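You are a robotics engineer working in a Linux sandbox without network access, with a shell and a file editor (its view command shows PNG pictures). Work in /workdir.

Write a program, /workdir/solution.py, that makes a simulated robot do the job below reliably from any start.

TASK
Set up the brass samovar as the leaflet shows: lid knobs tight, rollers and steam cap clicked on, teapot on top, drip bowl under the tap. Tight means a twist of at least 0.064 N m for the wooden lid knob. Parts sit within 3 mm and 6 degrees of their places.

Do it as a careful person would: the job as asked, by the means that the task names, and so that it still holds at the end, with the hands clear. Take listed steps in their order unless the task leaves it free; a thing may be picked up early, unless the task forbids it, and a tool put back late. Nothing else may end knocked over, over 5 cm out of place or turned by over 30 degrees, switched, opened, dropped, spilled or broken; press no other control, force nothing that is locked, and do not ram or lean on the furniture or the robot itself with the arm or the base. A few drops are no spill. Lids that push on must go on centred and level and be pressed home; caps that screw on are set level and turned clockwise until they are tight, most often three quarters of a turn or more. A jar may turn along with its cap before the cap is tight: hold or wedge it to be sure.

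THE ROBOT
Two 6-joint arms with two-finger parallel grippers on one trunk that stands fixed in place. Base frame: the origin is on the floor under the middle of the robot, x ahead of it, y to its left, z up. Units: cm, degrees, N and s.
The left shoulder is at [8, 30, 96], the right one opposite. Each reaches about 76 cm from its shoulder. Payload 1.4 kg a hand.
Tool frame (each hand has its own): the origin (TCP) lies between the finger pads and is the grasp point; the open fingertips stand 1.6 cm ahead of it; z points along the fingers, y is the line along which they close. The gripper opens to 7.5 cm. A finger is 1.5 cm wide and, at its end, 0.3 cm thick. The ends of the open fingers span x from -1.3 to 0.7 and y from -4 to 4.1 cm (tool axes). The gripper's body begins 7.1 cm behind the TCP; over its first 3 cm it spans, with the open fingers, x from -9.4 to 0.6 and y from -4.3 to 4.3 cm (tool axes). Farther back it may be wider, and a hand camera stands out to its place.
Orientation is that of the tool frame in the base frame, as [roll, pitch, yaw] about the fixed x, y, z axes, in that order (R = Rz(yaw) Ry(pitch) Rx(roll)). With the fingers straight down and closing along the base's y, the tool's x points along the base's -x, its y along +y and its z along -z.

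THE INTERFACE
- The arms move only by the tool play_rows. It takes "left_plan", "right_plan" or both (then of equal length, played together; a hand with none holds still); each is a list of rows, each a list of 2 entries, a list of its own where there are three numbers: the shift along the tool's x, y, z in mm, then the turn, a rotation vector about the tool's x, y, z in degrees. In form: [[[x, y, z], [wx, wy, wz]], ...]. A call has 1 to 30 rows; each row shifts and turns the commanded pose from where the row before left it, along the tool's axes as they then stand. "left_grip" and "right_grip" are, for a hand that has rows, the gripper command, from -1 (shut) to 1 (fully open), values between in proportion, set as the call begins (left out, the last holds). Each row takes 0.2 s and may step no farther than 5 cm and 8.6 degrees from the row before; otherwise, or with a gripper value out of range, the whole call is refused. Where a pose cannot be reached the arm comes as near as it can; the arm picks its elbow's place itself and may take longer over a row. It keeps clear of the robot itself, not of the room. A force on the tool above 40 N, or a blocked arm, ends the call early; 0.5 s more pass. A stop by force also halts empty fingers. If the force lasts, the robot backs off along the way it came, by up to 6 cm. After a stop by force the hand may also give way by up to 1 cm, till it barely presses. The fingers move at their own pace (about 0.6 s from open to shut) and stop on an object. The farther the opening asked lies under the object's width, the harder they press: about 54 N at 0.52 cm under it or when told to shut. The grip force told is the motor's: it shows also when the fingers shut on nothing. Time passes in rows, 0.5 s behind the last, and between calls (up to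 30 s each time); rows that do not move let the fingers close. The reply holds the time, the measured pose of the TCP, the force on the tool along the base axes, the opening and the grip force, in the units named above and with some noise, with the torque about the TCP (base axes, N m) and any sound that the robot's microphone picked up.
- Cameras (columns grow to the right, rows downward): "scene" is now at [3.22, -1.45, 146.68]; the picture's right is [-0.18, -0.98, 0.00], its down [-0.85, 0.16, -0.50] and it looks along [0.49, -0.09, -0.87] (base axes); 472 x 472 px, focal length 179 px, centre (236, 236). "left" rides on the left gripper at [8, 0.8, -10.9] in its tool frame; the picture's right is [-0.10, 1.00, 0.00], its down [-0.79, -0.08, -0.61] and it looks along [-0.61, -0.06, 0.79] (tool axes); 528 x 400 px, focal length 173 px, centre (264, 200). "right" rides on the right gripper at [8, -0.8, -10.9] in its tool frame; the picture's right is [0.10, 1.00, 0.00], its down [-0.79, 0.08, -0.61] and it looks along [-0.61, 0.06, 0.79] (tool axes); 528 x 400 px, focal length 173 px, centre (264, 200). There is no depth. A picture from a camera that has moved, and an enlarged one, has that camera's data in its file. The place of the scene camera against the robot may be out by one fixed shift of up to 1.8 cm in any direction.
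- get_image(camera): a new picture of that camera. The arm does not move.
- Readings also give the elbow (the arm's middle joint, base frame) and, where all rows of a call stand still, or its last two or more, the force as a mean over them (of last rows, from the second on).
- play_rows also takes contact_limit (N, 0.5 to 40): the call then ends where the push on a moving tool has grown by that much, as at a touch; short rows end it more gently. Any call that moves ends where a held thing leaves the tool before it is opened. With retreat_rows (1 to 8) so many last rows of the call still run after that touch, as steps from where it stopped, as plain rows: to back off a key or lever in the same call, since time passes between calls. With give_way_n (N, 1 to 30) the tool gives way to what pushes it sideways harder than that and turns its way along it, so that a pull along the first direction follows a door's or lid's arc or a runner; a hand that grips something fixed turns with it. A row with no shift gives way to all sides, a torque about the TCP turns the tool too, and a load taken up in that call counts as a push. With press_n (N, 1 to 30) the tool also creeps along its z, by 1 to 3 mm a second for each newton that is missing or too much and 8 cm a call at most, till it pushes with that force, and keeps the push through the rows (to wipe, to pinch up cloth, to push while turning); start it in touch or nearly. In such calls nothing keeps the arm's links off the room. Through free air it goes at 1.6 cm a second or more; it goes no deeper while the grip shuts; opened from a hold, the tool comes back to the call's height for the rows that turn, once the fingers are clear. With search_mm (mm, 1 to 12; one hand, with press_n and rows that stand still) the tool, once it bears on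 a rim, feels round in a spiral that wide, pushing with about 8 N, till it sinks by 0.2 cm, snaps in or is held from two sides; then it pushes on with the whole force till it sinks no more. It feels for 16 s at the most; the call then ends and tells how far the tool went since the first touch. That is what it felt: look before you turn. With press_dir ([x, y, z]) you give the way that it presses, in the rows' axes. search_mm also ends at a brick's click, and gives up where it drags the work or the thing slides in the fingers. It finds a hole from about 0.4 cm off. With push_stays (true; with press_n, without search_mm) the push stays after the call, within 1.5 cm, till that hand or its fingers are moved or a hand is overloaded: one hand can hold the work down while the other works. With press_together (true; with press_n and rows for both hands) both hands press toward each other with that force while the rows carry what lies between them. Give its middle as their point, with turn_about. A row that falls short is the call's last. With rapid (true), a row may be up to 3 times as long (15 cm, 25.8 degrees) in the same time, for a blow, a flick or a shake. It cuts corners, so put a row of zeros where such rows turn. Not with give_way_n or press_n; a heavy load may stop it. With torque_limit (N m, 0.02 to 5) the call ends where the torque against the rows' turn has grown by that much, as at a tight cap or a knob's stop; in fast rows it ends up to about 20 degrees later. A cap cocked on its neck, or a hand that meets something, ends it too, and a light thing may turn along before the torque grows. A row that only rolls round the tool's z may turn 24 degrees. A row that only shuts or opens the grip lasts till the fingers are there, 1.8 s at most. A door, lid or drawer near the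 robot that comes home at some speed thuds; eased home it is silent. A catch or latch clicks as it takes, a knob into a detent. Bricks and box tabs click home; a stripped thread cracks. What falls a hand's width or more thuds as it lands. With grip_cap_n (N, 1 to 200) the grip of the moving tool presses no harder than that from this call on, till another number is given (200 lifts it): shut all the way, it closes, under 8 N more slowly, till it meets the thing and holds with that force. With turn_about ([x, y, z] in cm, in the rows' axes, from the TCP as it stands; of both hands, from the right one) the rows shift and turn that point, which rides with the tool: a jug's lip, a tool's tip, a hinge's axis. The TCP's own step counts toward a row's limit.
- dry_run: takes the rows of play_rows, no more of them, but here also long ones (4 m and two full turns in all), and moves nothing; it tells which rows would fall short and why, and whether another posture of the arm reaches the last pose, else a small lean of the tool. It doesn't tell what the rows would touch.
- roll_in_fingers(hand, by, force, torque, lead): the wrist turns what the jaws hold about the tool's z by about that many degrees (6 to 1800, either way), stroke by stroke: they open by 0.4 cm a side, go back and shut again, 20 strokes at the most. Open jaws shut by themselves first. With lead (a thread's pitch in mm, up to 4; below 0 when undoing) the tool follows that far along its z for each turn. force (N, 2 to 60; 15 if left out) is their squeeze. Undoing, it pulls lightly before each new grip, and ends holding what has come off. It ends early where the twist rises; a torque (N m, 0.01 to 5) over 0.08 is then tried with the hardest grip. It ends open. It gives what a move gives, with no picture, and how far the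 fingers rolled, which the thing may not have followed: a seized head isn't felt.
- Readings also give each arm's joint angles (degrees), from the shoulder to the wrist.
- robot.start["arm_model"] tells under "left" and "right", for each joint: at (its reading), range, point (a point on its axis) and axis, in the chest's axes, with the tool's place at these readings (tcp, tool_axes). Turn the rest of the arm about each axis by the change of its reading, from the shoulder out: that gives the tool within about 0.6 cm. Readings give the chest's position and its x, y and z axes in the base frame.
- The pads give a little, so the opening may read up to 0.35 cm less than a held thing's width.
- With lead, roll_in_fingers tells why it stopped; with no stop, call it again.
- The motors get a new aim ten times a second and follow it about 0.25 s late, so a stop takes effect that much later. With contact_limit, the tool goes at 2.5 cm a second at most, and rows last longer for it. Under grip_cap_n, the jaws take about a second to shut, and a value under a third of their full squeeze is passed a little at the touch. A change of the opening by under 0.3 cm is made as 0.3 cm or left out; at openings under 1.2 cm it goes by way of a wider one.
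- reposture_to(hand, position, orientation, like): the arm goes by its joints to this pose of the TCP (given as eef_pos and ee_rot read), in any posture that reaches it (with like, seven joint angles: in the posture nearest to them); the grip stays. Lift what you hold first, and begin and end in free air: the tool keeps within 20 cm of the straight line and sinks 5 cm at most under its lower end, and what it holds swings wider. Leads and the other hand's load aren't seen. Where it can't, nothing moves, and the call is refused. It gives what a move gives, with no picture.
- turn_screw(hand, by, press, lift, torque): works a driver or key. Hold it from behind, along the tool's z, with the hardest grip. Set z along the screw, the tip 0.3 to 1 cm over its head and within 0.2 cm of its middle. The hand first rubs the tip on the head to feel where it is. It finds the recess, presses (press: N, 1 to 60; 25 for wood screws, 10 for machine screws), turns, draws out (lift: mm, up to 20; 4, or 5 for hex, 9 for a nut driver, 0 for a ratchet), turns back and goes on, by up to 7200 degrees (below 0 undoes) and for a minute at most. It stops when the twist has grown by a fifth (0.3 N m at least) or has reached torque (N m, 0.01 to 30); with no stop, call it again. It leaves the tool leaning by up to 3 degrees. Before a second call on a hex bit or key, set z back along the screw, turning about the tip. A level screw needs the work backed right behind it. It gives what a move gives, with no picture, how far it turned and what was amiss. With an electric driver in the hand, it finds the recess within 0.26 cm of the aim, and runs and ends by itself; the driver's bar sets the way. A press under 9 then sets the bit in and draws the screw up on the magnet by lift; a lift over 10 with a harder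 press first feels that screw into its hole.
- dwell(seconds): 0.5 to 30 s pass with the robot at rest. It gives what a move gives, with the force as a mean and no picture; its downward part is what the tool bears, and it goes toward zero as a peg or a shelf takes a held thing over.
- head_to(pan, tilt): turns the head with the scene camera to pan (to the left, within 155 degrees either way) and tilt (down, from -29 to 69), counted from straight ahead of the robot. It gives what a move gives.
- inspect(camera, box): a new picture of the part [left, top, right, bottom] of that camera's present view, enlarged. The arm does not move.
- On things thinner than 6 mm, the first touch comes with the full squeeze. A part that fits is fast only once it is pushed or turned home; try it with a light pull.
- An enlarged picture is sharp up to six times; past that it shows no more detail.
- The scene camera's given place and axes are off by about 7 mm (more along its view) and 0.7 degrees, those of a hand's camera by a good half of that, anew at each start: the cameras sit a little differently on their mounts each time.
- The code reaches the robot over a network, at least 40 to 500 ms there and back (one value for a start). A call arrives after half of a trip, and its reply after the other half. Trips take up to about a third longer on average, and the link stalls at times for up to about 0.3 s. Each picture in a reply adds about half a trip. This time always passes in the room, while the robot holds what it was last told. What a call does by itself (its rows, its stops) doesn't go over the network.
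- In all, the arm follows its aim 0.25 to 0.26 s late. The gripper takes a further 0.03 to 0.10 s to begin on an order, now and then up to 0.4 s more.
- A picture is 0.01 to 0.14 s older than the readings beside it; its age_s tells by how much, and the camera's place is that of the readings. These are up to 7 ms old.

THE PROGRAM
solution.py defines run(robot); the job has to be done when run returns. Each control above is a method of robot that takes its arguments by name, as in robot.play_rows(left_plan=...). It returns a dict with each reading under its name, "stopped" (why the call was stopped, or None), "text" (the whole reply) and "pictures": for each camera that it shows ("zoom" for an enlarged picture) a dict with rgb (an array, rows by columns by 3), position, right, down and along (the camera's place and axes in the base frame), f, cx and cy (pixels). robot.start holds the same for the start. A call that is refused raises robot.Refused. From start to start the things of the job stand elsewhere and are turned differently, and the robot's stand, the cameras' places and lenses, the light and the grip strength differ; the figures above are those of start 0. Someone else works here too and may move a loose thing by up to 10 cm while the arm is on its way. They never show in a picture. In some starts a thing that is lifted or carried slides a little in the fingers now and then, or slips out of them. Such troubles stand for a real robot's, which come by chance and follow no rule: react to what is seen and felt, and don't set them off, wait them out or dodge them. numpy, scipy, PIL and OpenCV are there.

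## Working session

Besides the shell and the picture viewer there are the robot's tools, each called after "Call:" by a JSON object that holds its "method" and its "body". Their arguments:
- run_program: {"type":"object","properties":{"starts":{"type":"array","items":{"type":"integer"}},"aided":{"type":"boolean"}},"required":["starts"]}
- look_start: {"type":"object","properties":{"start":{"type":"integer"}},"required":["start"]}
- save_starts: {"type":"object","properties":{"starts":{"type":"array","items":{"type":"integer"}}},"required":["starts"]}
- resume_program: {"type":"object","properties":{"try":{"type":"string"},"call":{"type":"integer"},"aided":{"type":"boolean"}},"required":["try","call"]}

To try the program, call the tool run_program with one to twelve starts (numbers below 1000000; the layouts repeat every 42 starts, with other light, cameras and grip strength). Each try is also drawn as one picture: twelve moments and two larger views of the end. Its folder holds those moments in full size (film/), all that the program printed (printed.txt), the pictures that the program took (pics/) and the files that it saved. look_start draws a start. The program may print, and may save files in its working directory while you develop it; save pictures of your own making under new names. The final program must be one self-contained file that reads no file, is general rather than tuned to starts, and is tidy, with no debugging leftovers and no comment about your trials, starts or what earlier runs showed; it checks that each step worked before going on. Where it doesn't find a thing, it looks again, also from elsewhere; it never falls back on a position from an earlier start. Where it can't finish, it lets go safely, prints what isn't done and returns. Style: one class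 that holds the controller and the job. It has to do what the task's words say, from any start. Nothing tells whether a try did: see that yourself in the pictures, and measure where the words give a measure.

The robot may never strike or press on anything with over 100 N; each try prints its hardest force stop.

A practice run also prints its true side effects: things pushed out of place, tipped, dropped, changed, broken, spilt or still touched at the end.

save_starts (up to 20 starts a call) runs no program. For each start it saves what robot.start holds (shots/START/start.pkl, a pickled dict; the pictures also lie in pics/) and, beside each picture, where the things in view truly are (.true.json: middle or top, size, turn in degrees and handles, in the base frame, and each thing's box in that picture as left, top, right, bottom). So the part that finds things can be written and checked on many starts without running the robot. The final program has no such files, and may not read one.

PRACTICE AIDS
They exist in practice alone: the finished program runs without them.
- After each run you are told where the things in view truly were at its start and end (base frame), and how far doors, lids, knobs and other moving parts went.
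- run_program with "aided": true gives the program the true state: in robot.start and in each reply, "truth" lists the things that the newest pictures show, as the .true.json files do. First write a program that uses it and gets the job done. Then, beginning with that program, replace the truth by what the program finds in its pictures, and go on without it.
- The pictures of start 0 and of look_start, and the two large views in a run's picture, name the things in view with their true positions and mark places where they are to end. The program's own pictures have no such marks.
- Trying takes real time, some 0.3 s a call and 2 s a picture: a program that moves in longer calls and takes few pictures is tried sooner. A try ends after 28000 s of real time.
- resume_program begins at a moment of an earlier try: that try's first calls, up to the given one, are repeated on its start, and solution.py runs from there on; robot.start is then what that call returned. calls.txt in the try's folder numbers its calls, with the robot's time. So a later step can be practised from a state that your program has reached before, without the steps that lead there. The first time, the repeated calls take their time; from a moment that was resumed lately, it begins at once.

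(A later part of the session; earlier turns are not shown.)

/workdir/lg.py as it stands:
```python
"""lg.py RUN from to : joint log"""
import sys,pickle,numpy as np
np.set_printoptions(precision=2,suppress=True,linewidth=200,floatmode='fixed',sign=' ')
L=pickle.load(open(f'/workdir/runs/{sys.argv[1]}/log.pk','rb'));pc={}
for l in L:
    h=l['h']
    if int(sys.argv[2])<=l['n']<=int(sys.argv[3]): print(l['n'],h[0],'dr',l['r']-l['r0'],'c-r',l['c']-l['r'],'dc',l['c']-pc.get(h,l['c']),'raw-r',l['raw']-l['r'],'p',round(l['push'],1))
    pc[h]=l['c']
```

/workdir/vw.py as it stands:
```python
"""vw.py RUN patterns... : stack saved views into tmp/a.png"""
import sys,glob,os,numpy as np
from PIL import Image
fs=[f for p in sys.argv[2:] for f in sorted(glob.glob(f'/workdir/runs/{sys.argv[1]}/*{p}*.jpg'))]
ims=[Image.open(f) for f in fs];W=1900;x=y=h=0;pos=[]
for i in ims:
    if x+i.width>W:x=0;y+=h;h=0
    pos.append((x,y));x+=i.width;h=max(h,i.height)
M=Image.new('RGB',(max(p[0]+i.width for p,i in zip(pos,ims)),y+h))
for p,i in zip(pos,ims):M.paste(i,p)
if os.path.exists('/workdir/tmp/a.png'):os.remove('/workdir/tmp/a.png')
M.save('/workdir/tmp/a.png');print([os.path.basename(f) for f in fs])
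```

```bash
cd /workdir; for s in 11 7 18; do echo == $s; grep -v "^CK" runs/039_start$s/log.txt | cut -c1-150 | tail -n +2 | grep -v "True \[" | head -50; done; for s in 1 4; do echo == $s;  grep -v "^CK" runs/039_start$s/log.txt | cut -c1-150 | tail -n +5 | grep -v "bed True"; done
```

```text
== 11
  38 pick lid knob left tilt 1 grip 2.15 1.1 at [38. 44. 75.] t 1
  58 put down easy [41.8  5.3 75.3] t 2
  58 pick tap key left tilt 26 grip 3.66 1.25 at [40. 41. 75.] t 101
  76 present tap key left tilt 74 in hand [-0.04  0.02  0.1 ]
  137 turned home tap key from 26.8
  145 pick ring lid left tilt 55 grip 5.4 1.1 at [54. 20. 76.] t 0
Trouble 154: the ring lid lies badly in the fingers.
  166 put down easy [48.6 18.3 76.2] t 2
  173 pick ring lid right tilt 50 grip 5.4 1.1 at [49. 18. 76.] t 0
  194 present ring lid right tilt 46 in hand [-0.02 -0.01 -0.04]
  197 watch [0.47, 0.46] [-0.17 -0.08  3.7 ] d 0.26 tilt 0.5 6 t0 err [ 0. -0.  0.]
  233 pick flue cap right tilt 49 grip 1.55 1.1 at [ 59. -22.  76.] t 1
Trouble 236: the flue cap is not where it seemed.
  253 loose: teapot(54,-47,t8) crown(48,-32,t0) bowl(59,-30,t1) lid(42,-5,t0) roller(47,31,t92) roller(57,31,t87) knob(42,5,t2) knob(64,36,t78) cap(55
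  257 pick flue cap right tilt 49 grip 1.55 1.1 at [ 52. -24.  76.] t 1
Trouble 267: the right arm was stopped: stopped in row 8 (right hand): the held thing left the tool; the commanded pose is now the measured one.
  284 loose: teapot(54,-47,t8) crown(48,-32,t0) bowl(59,-30,t1) lid(42,-5,t0) roller(47,31,t92) roller(57,31,t87) knob(42,5,t2) knob(64,36,t78) cap(55
  288 pick flue cap right tilt 49 grip 1.55 1.1 at [ 52. -24.  76.] t 1
  308 present flue cap right tilt 50 in hand [-0.15 -0.05  0.06]
  338 pick crown right tilt 55 grip 0.37 1.1 at [ 48. -32.  78.] t 0
  358 present crown right tilt 55 in hand [ 0.29 -0.01  0.  ]
  427 pick teapot right tilt 61 grip 5.1 1.1 at [ 54. -46.  78.] t 9
  436 hold 0.34 w5.02 [ 0.14 -0.02  0.03] [ 0.9  2.  -0. ]
  449 put down planned [51.6 20.2 78.5] t 1
  456 pick teapot right tilt 64 grip 5.1 1.1 at [52. 20. 79.] t 1
  464 sight 0.42 moved [-0.09  0.26 -0.07] 0 err [-0.2  0.2 -0. ]
  477 watch [0.48, 0.4] [-0.43  0.35  0.69] d 0.41 tilt 0.6 1 err [-0.   0.2 -0. ]
  477 present teapot right tilt 65 in hand [ 0.07 -0.05 -0.02]
  482 watch [0.53, 0.41] [-0.19 -0.3   1.06] d 0.29 tilt 1.8 2 err [-0.1  0.3 -0.1]
  513 pick teapot lid right tilt 60 grip 1.42 1.1 at [42. -5. 75.] t 0
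  534 watch [0.63, 0.55] [0.23 0.27 1.56] d 0.33 tilt 0.7 1 err [-0.   0.1  0.1]
  534 present teapot lid right tilt 60 in hand [-0.09  0.    0.13]
  571 pick drip bowl right tilt 25 grip 5.8 1.1 at [ 59. -30.  77.] t 1
Trouble 584: the left hand finds no place to look from.
Trouble 591: the left hand finds no place to look from.
Trouble 599: the left hand finds no place to look from.
  611 put down easy [43.5 -7.2 75.4] t 4
The samovar is set up.
== 7
  36 pick tap key left tilt 36 grip 3.66 1.25 at [42. 31. 75.] t 96
  48 hold 0.58 w3.43 [-0.34  0.02  0.06] [-5.8 -3.   9.9]
Trouble 54: the right arm was stopped: a pose was out of reach.
Trouble 66: the right arm was stopped: a pose was out of reach.
  79 present tap key left tilt 55 in hand [-0.36 -0.01  0.16]
Trouble 94: the left arm was stopped: stopped in row 5 (left hand): the held thing left the tool; the commanded pose is now the measured one.
  105 samovar moved [-0.06 -0.02  1.32] err [ 0.3  -0.07 -0.48]
  109 pick tap key right tilt 53 grip 0.42 0.6 at [ 32. -14.  85.] t 1
  126 present tap key right tilt 51 in hand [-0.11 -0.03  0.1 ]
  153 pick ring lid right tilt 15 grip 5.4 1.1 at [35.  7. 76.] t 0
  174 present ring lid right tilt 15 in hand [-0.12 -0.   -0.11]
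  202 pick lid knob left tilt 30 grip 2.15 1.1 at [34. 32. 75.] t 0
  218 present left knob left tilt 28 in hand [-0.04 -0.01  0.16]
  301 lid turn -5.5 true [ 0.02  0.04 17.8 ] y-90 t0 err [-0.1 -0.   0. ]
  316 lid turn -6.3 true [ 0.12  0.03 17.8 ] y-90 t0 err [-0.1 -0.   0. ]
  327 lid turn -6.6 true [ 0.13  0.13 17.8 ] y-91 t0 err [-0.1 -0.1  0. ]
  338 stroke 75 turned 1125 drag 0.73
  341 lid turn -20.2 true [-0.08  0.05 17.8 ] y-104 t0 err [-0. -0.  0.]
  345 tighten turned 1125 fast True
  361 turned home ring lid from -20.5
The samovar is set up.
== 18
  36 pick handle roller left tilt 19 grip 1.7 1.15 at [49. 30. 76.] t 91
  53 watch [0.63, 0.68] [-0.44  0.11  2.41] d 0.4 tilt 1.0 5 err [-0.   0.1  0. ]
  53 present left roller left tilt 23 in hand [0.08 0.   0.04]
  56 watch [0.73, 0.67] [-0.12 -0.13  1.73] d 0.26 tilt 0.2 6 err [-0.1  0.  -0.1]
  70 HEARD snap [np.float64(12.0), np.float64(0.0)]
  86 pick handle roller left tilt 4 grip 1.7 1.15 at [39. 30. 76.] t 88
  105 put down planned [34.6  1.  74.6] t 91
  109 pick handle roller right tilt 27 grip 1.7 1.15 at [35.  1. 75.] t 88
  131 watch [0.64, 0.7] [-0.32  0.17  2.62] d 0.31 tilt 0.3 y-89 t0 err [0. 0. 0.]
  131 present right roller right tilt 25 in hand [ 0.07  0.   -0.18]
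  134 watch [0.66, 0.7] [-0.12  0.22  1.56] d 0.29 tilt 0.2 1 err [ 0.  -0.   0.1]
  144 HEARD snap [np.float64(0.0), np.float64(0.0)]
  163 pick tap key left tilt 18 grip 3.66 1.25 at [31. 39. 75.] t 100
  182 present tap key left tilt 83 in hand [-0.15 -0.02  0.27]
  223 pick drip bowl right tilt 20 grip 5.8 1.1 at [ 50. -30.  77.] t 1
Trouble 237: the left hand finds no place to look from.
  251 present drip bowl right tilt 18 in hand [ 0.02  0.02 -0.1 ]
The samovar is set up.
== 1
  99 sits ring lid True [0.59, 0.65, 0.59] [-0.07 -0.01  0.01] tilt 0.4 turn 0.3 true [-0.09  0.01 17.8 ] y-85 t0 err [ 0. -0.  0.]
  106 pick lid knob left tilt 39 grip 2.15 1.1 at [50. 32. 75.] t 179
  128 put down planned [39.7  7.7 76.1] t 87
  132 pick lid knob left tilt 10 grip 2.15 1.1 at [40.  8. 76.] t 90
  149 present left knob left tilt 81 in hand [ 0.04 -0.01  0.14]
  172 sits lid knob True [0.65, 0.58, 0.72] [ 0.07 -0.    0.27] tilt 0.5 turn 0.0 true [ 0.02  4.62 19.1 ] y69 t0 err [-0.  -0.   0.1]
  211 lid turn 6.7 true [-0.08  0.11 17.8 ] y-79 t0 err [ 0. -0.  0.]
  226 lid turn 9.3 true [-0.08  0.11 17.8 ] y-76 t0 err [ 0. -0.  0.]
  239 samovar moved [-0.03  0.25 -0.04] err [-0.58  0.9  -0.28]
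  241 lid turn 10.7 true [ 0.02  0.1  17.8 ] y-75 t0 err [-0.1 -0.   0. ]
  256 lid turn 9.6 true [-0.08  0.11 17.8 ] y-75 t0 err [ 0. -0.  0.]
  268 stroke 75 turned 1125 drag 0.60
  275 sits lid knob True [0.56, 0.77] [ 0.01  0.   -0.01] tilt 1.1 turn 0.0 true [ 0.12  4.71 18.9 ] y68 t0 err [-0. -0.  0.]
  275 tighten turned 1125 fast True
  279 sits ring lid True [0.56, 0.66] [-0.08  0.09  0.02] tilt 0.6 turn -2.2 true [ 0.02  0.1  17.8 ] y-87 t0 err [-0.1 -0.   0. ]
  284 pick lid knob left tilt 0 grip 2.15 1.1 at [46. 28. 76.] t 0
  299 hold 0.56 w1.97 [-0.31  0.   -0.1 ] [-0.5 -8.1  0.3]
  309 put down planned [39.5  8.2 76.1] t 1
  313 pick lid knob right tilt 29 grip 2.15 1.1 at [39.  8. 76.] t 1
  326 hold 0.54 w2.01 [-0.26  0.01  0.07] [ 1.7  7.2 -1. ]
  330 hold 0.63 w2.01 [-0.19  0.   -0.04] [ 0.1 -6.8 -0.1]
  338 present right knob right tilt 31 in hand [-0.22  0.    0.02]
  357 sits lid knob True [0.57, 0.57, 0.68] [ 0.01 -0.    0.27] tilt 0.7 turn 0.0 true [-0.17 -4.4  19.1 ] y40 t0 err [-0.1 -0.1  0.1]
  383 lid turn -6.7 true [-0.09  0.01 17.8 ] y-92 t0 err [-0.  -0.1  0. ]
  398 lid turn -8.0 true [ 0.01  0.   17.8 ] y-93 t0 err [-0.  -0.1  0. ]
  413 lid turn -9.5 true [ 0.  -0.1 17.8] y-95 t0 err [-0. -0.  0.]
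  426 samovar moved [-0.09 -0.08 -0.27] err [-0.64  0.9  -0.09]
  428 lid turn -11.6 true [-0.09  0.01 17.8 ] y-97 t0 err [ 0.  -0.1  0. ]
  439 lid turn -14.0 true [-0.1  -0.09 17.8 ] y-99 t0 err [ 0.   0.1 -0. ]
  447 stroke 75 turned 1125 drag 0.14
  450 lid turn -18.7 true [-0.1  -0.09 17.8 ] y-104 t0 err [ 0.   0.1 -0. ]
  454 sits lid knob True [0.58, 0.61] [-0.08  0.03  0.12] tilt 0.8 turn 0.0 true [-1.57 -4.38 18.9 ] y56 t0 err [-0.1  0.   0.1]
  454 tighten turned 1125 fast False
  458 sits ring lid True [0.67, 0.57] [-0.07 -0.03 -0.06] tilt 0.2 turn -18.6 true [-0.1  -0.09 17.8 ] y-104 t0 err [ 0.   0.1 -0. ]
  468 turned home ring lid from -18.6
  471 sits ring lid True [0.61, 0.6] [-0.02  0.05 -0.06] tilt 0.5 turn 0.0 true [ 0.01  0.   17.8 ] y-86 t0 err [-0.  0. -0.]
  490 stroke 55 turned 1180 drag 0.95
  493 lid turn -14.4 true [ 0.11 -0.01 17.8 ] y-100 t0 err [-0.  0.  0.]
  497 sits lid knob True [0.56, 0.68] [-0.01  0.01  0.02] tilt 0.3 turn 0.0 true [-1.08 -4.42 18.9 ] y27 t0 err [ 0. -0. -0.]
  497 tighten turned 1180 fast True
  501 sits ring lid True [0.63, 0.62] [ 0.09  0.01 -0.02] tilt 0.1 turn -14.8 true [ 0.11 -0.01 17.8 ] y-100 t0 err [-0.  0.  0.]
  510 turned home ring lid from -14.8
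  513 sits ring lid True [0.73, 0.64] [ 0.11  0.04 -0.05] tilt 0.1 turn -0.7 true [ 0.11 -0.01 17.8 ] y-86 t0 err [ 0.  0. -0.]
The samovar is set up.
== 4
  99 sits ring lid True [0.54, 0.66, 0.55] [-0.06  0.01 -0.03] tilt 0.4 turn 0.1 true [ 0.   -0.04 17.8 ] y-91 t0 err [-0.1  0.  -0. ]
  106 pick lid knob left tilt 3 grip 2.15 1.1 at [52. 28. 75.] t 88
  123 present left knob left tilt 88 in hand [ 0.09 -0.03 -0.04]
  133 watch [0.56, 0.64] [-0.07 -0.23  2.95] d 0.26 tilt 3.2 2 err [-0.1 -0.   0. ]
  159 sits lid knob True [0.66, 0.63, 0.0] [-0.01 -0.    0.28] tilt 0.5 turn 0.0 true [ 0.02  4.56 19.1 ] y32 t0 err [-0.1  0.   0.1]
  248 stroke 75 turned 1125 drag 0.16
  261 stroke 40 turned 1165 drag 1.04
  262 samovar moved [-0.07  0.13  1.05] err [ 2.29 -0.34 -0.2 ]
  264 lid turn -13.4 true [-0.1  0.  17.8] y-104 t0 err [ 0. -0.  0.]
  268 sits lid knob True [0.71, 0.74] [-0.03 -0.02  0.04] tilt 0.4 turn 0.0 true [ 1.   4.4 18.9] y19 t0 err [-0.   0.1  0. ]
  268 tighten turned 1165 fast True
  272 sits ring lid True [0.71, 0.67] [-0.07  0.01 -0.04] tilt 0.2 turn -13.5 true [-0.1  0.  17.8] y-104 t0 err [ 0.  0. -0.]
  281 turned home ring lid from -13.5
  284 sits ring lid True [0.71, 0.63] [ 0.04  0.01 -0.05] tilt 0.2 turn -0.6 true [ 0.   0.  17.8] y-91 t0 err [ 0.  0. -0.]
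  289 pick steam cap right tilt 7 grip 1.5 1.1 at [ 43. -29.  76.] t 1
  306 present steam cap right tilt 9 in hand [ 0.07  0.   -0.16]
  333 HEARD snap [np.float64(0.0), np.float64(16.0)]
  341 sits steam cap True [0.74, 0.72, 0.81] [ 0.09 -0.04 -0.01] tilt 0.3 turn 0.0 true [-4.6  0.  18.5] y-167 t0 err [ 0.1  0.  -0.1]
  346 sits ring lid True [0.51, 0.59, 0.47] [ 0.02 -0.02  0.01] tilt 0.4 turn -0.7 true [ 0.   0.  17.8] y-90 t0 err [ 0. -0.  0.]
The samovar is set up.
```

```bash
cd /workdir; python3 lg.py 039_start6 360 395 | cut -c1-200; ls runs/039_start6/v03[5-9]*; python3 vw.py 039_start6 'v0373*' 'v037[4-9]*' 'v038*' 2>&1 | tail -2
```

```text
364 r dr [-0.32 -4.88 -1.60  6.60  0.04 -0.32] c-r [-0.01 -1.07 -0.97  1.02 -0.04 -0.14] dc [-1.19 -6.81 -1.69  8.04 -0.93 -0.45] raw-r [ 0.02  0.01 -0.01 -0.01  0.02  0.02] p 0.0
366 r dr [ 0.63  5.69  0.50 -5.52 -0.07 -0.27] c-r [ 0.40  0.44  0.24 -0.52  0.07 -0.47] dc [ 1.04  7.20  1.71 -7.05  0.04 -0.59] raw-r [-0.01  0.01 -0.01  0.01 -0.01 -0.02] p 0.0
370 l dr [  84.21   65.99  -34.11    7.10  -54.34 -105.90] c-r [ 0.25  1.05 -0.63  0.22 -0.52 -0.46] dc [  84.78   67.72  -35.02    6.55  -55.32 -106.09] raw-r [ 0.00  0.00 -0.00 -0.01  0.02 -0.03] p 
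375 r dr [-4.32  3.49 -7.08  1.26  0.32 -4.61] c-r [-0.05  0.03 -0.00  0.09  0.07 -0.00] dc [-4.69  3.09 -7.24  1.85  0.30 -4.14] raw-r [ 0.04  0.01 -0.02 -0.03 -0.01 -0.01] p 0.0
378 l dr [-1.06 -1.62 -2.02  1.88  0.40 -1.70] c-r [-0.38 -1.07 -0.75  4.02  0.53 -0.56] dc [-1.75 -3.64 -2.04  5.48  1.46 -1.73] raw-r [ 0.03  0.02  0.02  0.02  0.01  0.01] p 0.0
380 l dr [-83.10 -64.07  35.52  -6.58  53.91 107.60] c-r [-0.40 -0.84  0.66 -0.27  0.51  0.37] dc [-83.11 -63.84  36.93 -10.87  53.88 108.54] raw-r [ 0.02 -0.01 -0.01 -0.00  0.00  0.00] p 0.0
383 r dr [-0.26 -4.30 -2.01  6.67 -0.02 -0.21] c-r [-0.07 -1.34 -0.60  0.61  0.02 -0.25] dc [-0.24 -5.67 -2.54  7.16 -0.08 -0.38] raw-r [-0.05  0.00  0.03  0.03  0.01  0.02] p 0.0
385 r dr [ 5.70 -0.89 10.44 -5.37 -2.05  6.03] c-r [-1.26  1.86 -1.42 -3.93  2.49 -1.57] dc [ 4.51  2.32  9.62 -9.91  0.43  4.72] raw-r [ 0.05 -0.01 -0.01 -0.00 -0.04 -0.01] p 0.0
391 r dr [  1.61  15.64 -34.25  18.86  -0.79   1.52] c-r [ 0.37 -0.35 -1.65 -1.88  1.56 -0.41] dc [  3.40  13.54 -34.69  21.52  -1.69   3.04] raw-r [-0.01  0.04  0.05  0.03  0.01  0.01] p 0.0
395 r dr [ 0.09  0.12  1.72 -2.80  0.63 -0.62] c-r [-0.02  0.01  0.01 -0.70  0.10  0.03] dc [-0.29  0.48  3.38 -1.62 -0.83 -0.19] raw-r [-0.00  0.02  0.03  0.03 -0.02  0.02] p 0.0
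runs/039_start6/v0351_sight.jpg
runs/039_start6/v0356_hold.jpg
runs/039_start6/v0360_hold.jpg
runs/039_start6/v0361_trouble.jpg
runs/039_start6/v0368_hold.jpg
runs/039_start6/v0373_watch.jpg
runs/039_start6/v0376_trouble.jpg
runs/039_start6/v0387_hold.jpg
runs/039_start6/v0388_trouble.jpg
runs/039_start6/v0393_hold.jpg
runs/039_start6/v0396_trouble.jpg
['v0373_watch.jpg', 'v0376_trouble.jpg', 'v0387_hold.jpg', 'v0388_trouble.jpg']
```

```bash
cd /workdir; wc -l src/*.py; ls runs | tail -20
```

```text
   121 src/a_geom.py
   133 src/b_shape.py
   166 src/c_parts.py
   306 src/d_fit.py
   170 src/e_arm.py
    53 src/f_head.py
   156 src/g_see.py
   163 src/h_move.py
   211 src/i_plan.py
   164 src/j_look.py
   496 src/k_job.py
  2139 total
036_start2
036_start3
036_start5
037_start2
038_start0
038_start1
038_start10
038_start11
038_start18
038_start19
038_start4
038_start7
039_start0
039_start1
039_start11
039_start18
039_start3
039_start4
039_start6
039_start7
```

```bash
cd /workdir; cat src/k_job.py
```

```text
    # ------------------------------------------------------------ handling parts

    def hover(self, arm, tool, opening, height=LIFT):
        """Takes an empty hand over a pose, with the other out of the way."""
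        self.park(self.other(arm))
        self.travel(arm, shifted(tool, height * Z), opening)
        self.register(arm)

    def sight(self, arm, part):
        """Fits a loose part and the hand near it to a new picture."""
        picture = self.picture(arm, part.middle, part.shape.reach + 1.5)
        view, start = picture.cut(part.middle, 2 * part.shape.reach + 3, [part]), part.T
        search([view], part, self.resting_doubt(part, 0.2, 3), (0.15, 0.08), 800)
        if view.score(part) < 0.3:
            self.recognise([picture], part)
            start = part.T
        self.observe([picture], {part: self.resting_doubt(part, 0.15, 4)}, (0.12, 0.08, 0.05), {part: start})
        if view.score(part) < 0.22:
            self.refute(part)
        return picture

    def pick(self, arm, part, hold, tool):
        """Takes a loose part and lifts it, unless it lies otherwise than was thought; tells whether it did."""
        kind = part.kind
        grip, planned = kind.grips[hold], tool @ inv(kind.tools[hold])
        part.setbacks[self.arms.index(arm), hold] += 0.4
        self.hover(arm, tool, grip.opening)
        for height in (2, 0.1):
            self.sight(arm, part)
            part.T = kind.nearest(part.T, planned)
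            if norm(apply(part.T, grip.middle) - apply(planned, grip.middle)) > 1 or norm(rotvec(part.T @ inv(planned))) > 15:
                part.examined = False
                self.back_off(arm, 2 * Z)
                return False
            self.follow(arm, [arm.reach(shifted(part.T @ kind.tools[hold], height * Z))], 0.8)
        self.settle(arm, part.T @ kind.tools[hold], within=0.18)
        self.grip(arm, 0)
        part.examined = False
        if abs(arm.width - grip.width) > 0.5 or arm.width < 0.05:
            self.grip(arm, grip.opening)
            raise Failed(f'the fingers missed the {kind.name}')
        part.attach(arm.hand)
        part.T[1, 3] -= apply(part.T, grip.middle)[1]
        arm.held, arm.grasp, arm.chances = part, grip, 2
        self.back_off(arm, LIFT * Z)
        self.check_hold(arm)
        return True

    def lose(self, arm):
        """Takes note that the held part has slipped out."""
        arm.held.attach(None)
        self.parts.remove(arm.held)
        arm.held = None

    def hold_doubt(self, arm, scale=1.0):
        """How far a held part's pose may be off: it slides on the pads and swings between them."""
        A = inv(adjoint(arm.held.T)) @ adjoint(pose(Z * arm.grasp.depth))
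        return A @ np.diag((scale * np.array([0.2, 0.06, 0.2, 3, 5, 3])) ** 2) @ A.T

    def check_hold(self, arm):
        """Sees how the part lies in the fingers."""
        part = arm.held
        if arm.width < 0.05:
            self.lose(arm)
            raise Failed(f'the {part.kind.name} has slipped out')
        view = self.picture(arm, part.middle, part.shape.reach + 1.5).cut(part.middle, 2 * part.shape.reach + 3, [part])
        seek([view], part, self.hold_doubt(arm), -0.03)
        seek([view], part, self.hold_doubt(arm, 2.5))
        return view

    def carry(self, arm, choose, offset):
        """Takes the held part to the offset from a place, which is chosen anew if it slides on the way; returns that."""
        part = arm.held
        for _ in range(3):
            place, before = choose(), part.T
            self.travel(arm, shifted(place, offset) @ inv(part.T))
            self.register(arm)
            self.check_hold(arm)
            if norm(rotvec(part.kind.nearest(part.T, before) @ inv(before))) < 6:
                break
        return place

    def release(self, arm, *away):
        """Lets go of the held part and backs off."""
        arm.held.attach(None)
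        arm.held = None
        self.bear(arm)
        self.grip(arm, arm.grasp.opening)
        self.back_off(arm, *away)

    def put_down(self, arm, stop=None):
        """Stands the held part on the table, at the stop if one is given."""
        part = arm.held
        stop = self.carry(arm, lambda: self.easy_stop(arm) if stop is None else self.best_twin(arm, [(stop, 0)], [LIFT * Z]),
                          LIFT * Z)
        tip = apply(part.T, part.shape.middle)
        self.settle(arm, shifted(stop, 0.6 * Z) @ inv(part.T), tip)
        self.lower(arm, shifted(stop, -0.15 * Z) @ inv(part.T), tip)
        self.release(arm, LIFT * Z)

    def fetch(self, part, seat=None):
        """Brings a loose part into a hand, one that can set it on the seat if that is given, and returns that arm."""
        self.uncover(part)
        for _ in range(6):
            if not part.examined:
                self.examine(part)
            cost, arm, hold, tool, stop = self.plan(part, seat)
            if not np.isfinite(cost):
                self.make_room(part)
            elif self.pick(arm, part, hold, tool):
                if stop is None:
                    return arm
                self.put_down(arm, stop)
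        raise Failed(f'no grip gets hold of the {part.kind.name}')

    def make_room(self, part):
        """Moves the nearest loose part that may be in the way of a grip, or else the part itself."""
        tree = cKDTree(apply(part.T, part.shape.surface))
        gaps = {other: 4 if other is part else tree.query(apply(other.T, other.shape.surface))[0].min()
                for other in self.parts if not other.parent}
        for other in sorted(gaps, key=gaps.get):
            if gaps[other] < 10 and np.isfinite(self.plan(other)[0]):
                return self.put_down(self.fetch(other))
        part.examined = False
        raise Failed(f'no grip reaches the {part.kind.name}')

    def covers(self, part):
        return [other for other in self.parts if other.parent is part and not other.seat.fixing]

    def uncover(self, part):
        """Takes off what stands loosely on a part, and puts it down."""
        for cover in self.covers(part):
            cover.unset()
            self.put_down(self.fetch(cover))

    # ------------------------------------------------------------ setting parts

    def watch(self, arm, seat):
        """Measures the held part against its seat, from its own hand and from the other."""
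        part, carrier = arm.held, self.carrier(seat)
        pictures = self.views((part.middle + apply(self.goal(seat), part.shape.middle)) / 2, part.shape.reach + 2.5)
        free = {part: self.hold_doubt(arm, 0.7)}
        if carrier is not self.samovar:
            free[carrier] = [0.05, 0.05, 0.03, 0.3, 0.3, 1]
        self.observe(pictures, free)
        if seek(pictures, part, self.hold_doubt(arm, 2.5)):
            self.observe(pictures, free)
        return pictures

    def present(self, arm, seat):
        """Brings the held part before its seat, and the other hand to look on."""
        part, other, way = arm.held, self.other(arm), self.way(seat)
        arm.twin = inv(self.goal(seat)) @ self.carry(arm, lambda: self.best_twin(arm, self.goals(seat), way), way[0])
        probes = apply(part.world, part.shape.surface[::20])
        probes = np.vstack([probes, probes - way[0] + seat.rims[-1] / 2 * Z])
        self.travel(other, self.viewpoint(other, probes, (8, 42), (20, 32), part.middle - arm.camera.world[:3, 3]), pace=4)
        self.register(other)
        self.watch(arm, seat)

    def seat_tool(self, arm, seat, height):
        """The tool's pose that holds the part so high over its seat, and the part's lead in the tool's axes."""
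        part = arm.held
        tool = shifted(self.goal(seat) @ arm.twin, height * Z) @ inv(part.T)
        if norm(rotvec(tool @ inv(arm.hand.T))) > 14:
            raise Failed(f'the {seat.name} has slid in the fingers')
        return tool, apply(part.T, part.kind.lead)

    def seat_offset(self, part, seat):
        """How far the part's lead is from its place."""
        return apply(part.world, part.kind.lead) - apply(self.goal(seat), part.kind.lead)

    def misfit(self, part, seat):
        """How far a part is off its seat: sideways and upward in cm, and its tilt in degrees."""
        goal = self.goal(seat)
        tilt, shift = angle_between(part.world[:3, 2], goal[:3, 2]), part.middle - apply(goal, part.shape.middle)
        return np.array([norm(shift[:2]), abs(shift[2]), min(tilt, 180 - tilt) if part.kind.reversible else tilt])

    def misturn(self, part):
        """By how many degrees a part is turned from its place."""
        period = part.kind.period
        return wrap(heading((inv(self.goal(part.seat)) @ part.world)[:3, 0]), period) if period else 0

    def snapped(self):
        return 'snap' in self.heard or 'click' in self.heard

    def enter(self, arm, seat, rim, stray):
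        """Aims the held part, off by the stray, and lowers it past a rim; tells whether it went in."""
        part = arm.held
        leeway = (10, 2, 0.4) if part.kind.reversible else (1.2, 1.2, 1.2 if part.kind.period else 10)
        self.settle(arm, *self.seat_tool(arm, seat, rim + HOVER), 0.35)
        for _ in range(3):
            self.watch(arm, seat)
            astray = norm(self.seat_offset(part, seat) - (rim + HOVER) * Z) > 0.7 or self.misfit(part, seat)[2] > 3
            if astray:
                self.settle(arm, *self.seat_tool(arm, seat, rim + HOVER), 0.35)
            tool, tip = self.seat_tool(arm, seat, rim)
            if not self.aim(arm, shifted(tool, stray), tip, leeway) and not astray:
                break
        height = max(rim - 1, seat.proud - 0.1, 0)
        self.lower(arm, *self.seat_tool(arm, seat, height))
        offset = self.seat_offset(part, seat)
        return self.snapped() or offset[2] < max(height, seat.proud) + 0.25 and norm(offset[:2]) < 0.5

    def bed(self, arm, seat):
        """Eases a part that has gone in all the way down; tells whether it is seen to be in place."""
        for push in (2, 4, 6):
            if push == 2 and seat.fixing or self.seat_offset(arm.held, seat)[2] > seat.proud + 0.15:
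                self.follow(arm, [arm.reach(self.seat_tool(arm, seat, 0)[0])], 0.7, push=-push * Z, lead=0.5, free=False)
        if arm.push.any():
            self.bear(arm, -0.5 * Z)
        self.watch(arm, seat)
        offset = self.seat_offset(arm.held, seat)
        return self.snapped() or norm(offset[:2]) < seat.limits[0] - 0.06 and offset[2] < seat.proud + 0.3

    def insert(self, arm, seat):
        """Brings the held part down to its seat; where it lands on a rim or askew, it is lifted and aimed again."""
        self.heard = ''
        for offset in self.way(seat)[1:]:
            self.follow(arm, [arm.reach(shifted(self.seat_tool(arm, seat, 0)[0], offset))], 1)
        for rim in seat.rims:
            misses = 0
            for _ in range(8):
                if not self.enter(arm, seat, rim, 0.03 * misses * turn(Z * 137 * misses)[0] * seat.guided):
                    misses += 1
                elif rim != seat.rims[-1] or self.bed(arm, seat):
                    break
            else:
                raise Failed(f'the {seat.name} does not go in')

    def holds_fast(self, arm):
        """Tries the held part with a light pull."""
        height = arm.hand.T[2, 3]
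        self.follow(arm, [arm.q - np.eye(6)[1] * 0.9], 0.5, lead=1.3, free=False)
        rise = arm.hand.T[2, 3] - height
        self.follow(arm, [arm.q + np.eye(6)[1] * 1.1 * rise], 0.5, free=False)
        return rise < 0.4

    def click(self, arm, seat):
        """Presses the held part ever harder until it catches."""
        way, strength = self.pressing(arm, arm.q)
        try:
            for push in np.arange(4, min(strength, 32) + 0.1, 2):
                if not self.snapped():
                    self.bear(arm, push * way)
        except Failed:
            if not arm.held:
                raise
        self.bear(arm)
        if not self.snapped() and not self.holds_fast(arm):
            raise Failed(f'the {seat.name} does not click')

    def set_part(self, seat):
        """Sets a part on its seat. One that slips out right over it is looked for there first."""
        arm = next((arm for arm in self.arms if arm.held), None)
        if not arm:
            loose = self.loose(seat.kind)
            loose = [part for part in loose if self.aloft(part)] or loose
            arm = self.fetch(min(loose, key=lambda part: self.plan(part, seat)[0]) if loose[1:] else loose[0], seat)
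        part = arm.held
        try:
            self.present(arm, seat)
            self.insert(arm, seat)
            if seat.fixing == 'click':
                self.click(arm, seat)
        except Failed:
            if not arm.held and norm(self.seat_offset(part, seat)[:2]) < 1.5:
                part.T = shifted(self.goal(seat), seat.proud * Z)
                self.parts.append(part)
            raise
        try:
            self.release(arm, *([LIFT * Z] if len(seat.way) == 1 else [2.5 * Z - X, 2.5 * Z - 6 * X]))
        finally:
            part.set(seat, self.carrier(seat))

    # ------------------------------------------------------------ checking parts

    def sits(self, part, slack):
        """Looks at a part that has been let go on its seat, and tells whether it sits right, its turn aside."""
        self.track_samovar()
        pictures = self.views(part.middle, part.shape.reach + 2.5) + [self.picture(None, part.middle, part.shape.reach + 2.5)]
        free = {part: doubt_about(part, [0.15] * 3, [2, 2, 4])}
        self.observe(pictures, free)
        if seek(pictures, part, doubt_about(part, [0.3] * 3, [4, 4, 15])):
            self.observe(pictures, free)
        seen = any(support > 0.25 and count > 15 for support, count in (picture.support(part) for picture in pictures))
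        return seen and (self.misfit(part, part.seat) < slack * part.seat.limits).all()

    def confirm(self, part):
        """Makes sure that a part sits right, by a second look if need be, and turns it to its place."""
        seat, probes = part.seat, apply(part.world, part.shape.surface[::20])
        screens = [thing for thing in [self.samovar, *self.parts] if thing is not part]
        if all(hidden_by(screens, arm.camera.world[:3, 3], probes).mean() > 0.7 for arm in self.watchers(part.middle)):
            self.look_at(probes, (30, 60), (19, 25))
        for _ in range(6):
            slack = 1.2 if self.covers(part) else 1
            if not self.sits(part, slack) or abs(self.misturn(part)) > slack * MISTURN and part.kind is not LID:
                self.look_at(probes, (30, 60), (19, 25))
                if not self.sits(part, slack):
                    part.unset()
                    raise Failed(f'the {seat.name} does not sit right')
            if abs(self.misturn(part)) < slack * MISTURN:
                part.checked = True
                return
            self.uncover(part)
            self.turn_home(part)
        raise Failed(f'the {seat.name} does not turn to its place')

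    def turn_home(self, part):
        """Turns a part toward its place where it stands."""
        kind, angle = part.kind, np.clip(-self.misturn(part), -30, 30)
        moves = np.array([turned(np.eye(4), Z * share * angle, part.world[:3, 3]) for share in np.linspace(0, 1, 9)])
        grip, self.scene = kind.grips[0], self.obstacles(part)
        costs, tools = self.hold_costs(kind, part.world, [LIFT * Z], [each is grip for each in kind.grips])
        tree = self.obstacles(*(other for other in self.parts if other.carried_by(part)))
        costs += [self.reach_costs(arm, moves[-1] @ poses, np.full(len(poses), grip.opening), [], tree)
                  for arm, poses in zip(self.arms, tools)]
        if not np.isfinite(costs.min()):
            raise Failed(f'there is no room to turn the {kind.name}')
        side, hold = np.unravel_index(costs.argmin(), costs.shape)
        arm, tool = self.arms[side], tools[side, hold]
        self.hover(arm, tool, grip.opening)
        self.settle(arm, shifted(tool, 2 * Z), within=0.5)
        self.follow(arm, [arm.reach(tool)], 0.8)
        self.settle(arm, tool, within=0.18)
        self.grip(arm, 0, 12)
        start = shifted(tool, Z * (arm.hand.T[2, 3] - tool[2, 3]))
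        self.sweep_arc(arm, moves @ start)
        beyond = np.clip(angle - rotvec(arm.hand.T @ inv(start))[2], -3, 3)
        if abs(beyond) > 1.2:
            self.sweep_arc(arm, [arm.hand.T, turned(moves[-1] @ start, Z * beyond / 2, part.world[:3, 3])])
        part.move(moves[-1])
        self.bear(arm)
        self.grip(arm, grip.opening)
        self.back_off(arm, LIFT * Z)

    # ------------------------------------------------------------ screwing

    def lid_turn(self, lid):
        """Measures by how many degrees the lid has turned from its place."""
        self.track_samovar()
        pictures = self.views(lid.middle + Z, 8) + [self.picture(None, lid.middle + Z, 8)]
        for extent in (45, 12):
            snap(pictures, lid, grid_moves(lid.world, (0, 0, 0, 0, 0, extent), np.ones(6)), 0.15)
            self.observe(pictures, {lid: [0.03, 0.03, 0.02, 0.2, 0.2, 2]}, (0.15, 0.07))
        return self.misturn(lid)

    def twirl(self, arm, knob, tools, firm):
        """Turns a knob by one stroke, and returns how far it has dragged the hand.

        It runs down in a light grip, which slips before the samovar would rock; then the grip is firm.
        """
        tip, step, last, drag = Z * TURNING.depth, 0, len(tools) - 1, 0.0
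        self.settle(arm, tools[0], tip, 0.4)
        self.grip(arm, 0, np.clip(14 + (knob.turned - THREAD) / 80, 14, 20) if firm else 2)
        start, onward = apply(arm.hand.T, tip), unit(np.cross(knob.middle - knob.parent.middle, Z))
        tools = shifted(tools, Z * (start - apply(tools[0], tip))[2])
        while step < last and drag < TIGHT_DRAG + 0.35:
            if abs(arm.width - TURNING.width) > 0.4:
                knob.checked = False
                raise Failed(f'the fingers lost the {knob.seat.name}')
            onto = min(step + (last if not firm else 3 if drag < 0.4 else 1), last)
            self.sweep_arc(arm, tools[step:onto + 1], push=-0.5 * Z)
            step, drag = onto, firm * (apply(arm.hand.T, tip) - start) @ onward
        knob.turned += 5 * step
        knob.T = shifted(knob.seat.T, Z * knob.seat.proud * max(1 - knob.turned / THREAD, 0))
        if drag > 0.3:
            knob.parent.move(turned(np.eye(4), -Z * np.degrees(drag / 4.6), knob.parent.middle))
            self.bear(arm)
        self.grip(arm, TURNING.opening, 8)
        return step, drag

    def tighten(self, knob):
        """Screws a knob down, stroke by stroke, until it is tight or the lid has to be turned back.

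        The joints' friction hides so small a twist as is asked. But a tight knob takes the loose lid along,
        and with it the hand against the arm's springiness; TIGHT_DRAG of that takes well over that twist.
        """
        lid, seat, tight = knob.parent, knob.seat, False
        before = self.lid_turn(lid)
        arm, stroke = self.stroke(knob)
        step = len(stroke) // 2

        def tools():
            return shifted(stroke, self.goal(seat)[:3, 3])

        self.hover(arm, tools()[step], TURNING.opening, 2.5)
        self.settle(arm, shifted(tools()[step], 2 * Z), Z * TURNING.depth, 0.6)
        self.follow(arm, [arm.reach(tools()[step])], 0.8)
        for count in range(1600 // (5 * len(stroke))):
            firm = knob.turned > THREAD - 80
            self.sweep_arc(arm, tools()[step::-1])
            step, drag = self.twirl(arm, knob, tools(), firm)
            if knob.turned > THREAD - 80 or count % 3 == 2:
                after = self.lid_turn(lid)
                tight, before = drag > TIGHT_DRAG and before - after > 7, after
                if tight or abs(after) > 18:
                    break
        self.back_off(arm, 2.5 * Z - 2 * arm.hand.T[:3, 2])
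        lid.checked = False
        self.confirm(knob)
        sunk = self.seat_offset(knob, seat)[2] < 0.17
        knob.fast, knob.stalled = tight and (sunk or knob.stalled), tight or knob.stalled
        if knob.turned > 2 * THREAD and not sunk and not knob.stalled:
            knob.unset()
            raise Failed(f'the thread of the {seat.name} does not catch')

    # ------------------------------------------------------------ the job

    def begin(self):
        """Parks the arms, finds what is on the table and learns the errors of arms and cameras."""
        for arm in self.arms:
            arm.camera.T = inv(arm.links(self.first_readings[arm])[6]) @ camera_pose(self.robot.start['pictures'][arm.name])
            self.resync(arm)
            self.follow(arm, [arm.PARKED], 4, 7.5)
        self.take(self.robot.head_to(pan=RANDOM.uniform(-4, 4), tilt=RANDOM.uniform(54, 58)))
        self.head.parent.T = camera_pose(self.robot.get_image(camera='scene')['pictures']['scene'])
        picture = self.mosaic()
        self.find_fixtures(picture)
        for arm in self.arms:
            self.calibrate(arm)
            self.park(arm)
        self.find_parts(picture)

    def seated(self, seat):
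        return next((part for part in self.parts if part.seat is seat), None)

    def open_seats(self):
        """The seats, in the leaflet's order, whose parts are yet to be set, checked or tightened."""
        return [seat for seat in SEATS if not ((part := self.seated(seat)) and part.checked and part.fast)]

    def do_step(self, seat):
        """Sets, checks and tightens a part; the parts that this may shake are to be checked again."""
        if not self.seated(seat):
            self.set_part(seat)
            for part in self.parts:
                part.checked &= part.kind not in seat.shakes
        part = self.seated(seat)
        if not part.checked:
            self.confirm(part)
        if not part.fast:
            self.tighten(part)

    def clear_hand(self, arm, keep=None):
        """Frees a hand from whatever it is at. What it holds is put down, unless it is of the kind to keep."""
        self.resync(arm)
        if arm.held and arm.width < 0.05:
            self.lose(arm)
        if not arm.held and arm.width < 6:
            self.grip(arm, arm.width + 1)
        if self.path_clearance(arm, arm.q[None], self.obstacles())[0] < 1:
            self.back_off(arm, LIFT * Z if arm.held else 2.5 * Z - 1.5 * arm.hand.T[:3, 2])
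        if arm.held:
            arm.chances -= 1
            if arm.held.kind is not keep or arm.chances < 0:
                self.put_down(arm)
        if not arm.held:
            self.park(arm)

    def recover(self, seat):
        """Clears the hands after a step has failed, and looks where things are now."""
        for arm in sorted(self.arms, key=lambda arm: bool(arm.held)):
            self.clear_hand(arm, seat.kind)
        self.track_samovar()
        if len(self.parts) < len(KINDS) and not any(arm.held for arm in self.arms):
            self.find_parts(self.mosaic())

    def run(self):
        """Does the job in the leaflet's order, tries again where a step fails, and tells what isn't done."""
        tries, troubled, troubles = Counter(), False, (Failed, self.robot.Refused, ValueError, LookupError, cv2.error)
        while self.open_seats() and tries[seat := self.open_seats()[0]] < TRIES:
            tries[seat] += 1
            try:
                if not self.parts:
                    self.begin()
                elif troubled:
                    self.recover(seat)
                troubled = False
                self.do_step(seat)
            except troubles as trouble:
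                troubled = True
                self.report(trouble)
        for arm in sorted(self.arms, key=lambda arm: bool(arm.held)) if self.parts else ():
            try:
                self.clear_hand(arm)
            except troubles as trouble:
                self.report(trouble)
        left = ', '.join(seat.name for seat in self.open_seats())
        print(f'Not done: {left}.' if left else 'The samovar is set up.')

    def report(self, trouble):
        print(f'Trouble: {trouble}.')


def run(robot):
    SamovarJob(robot).run()
```

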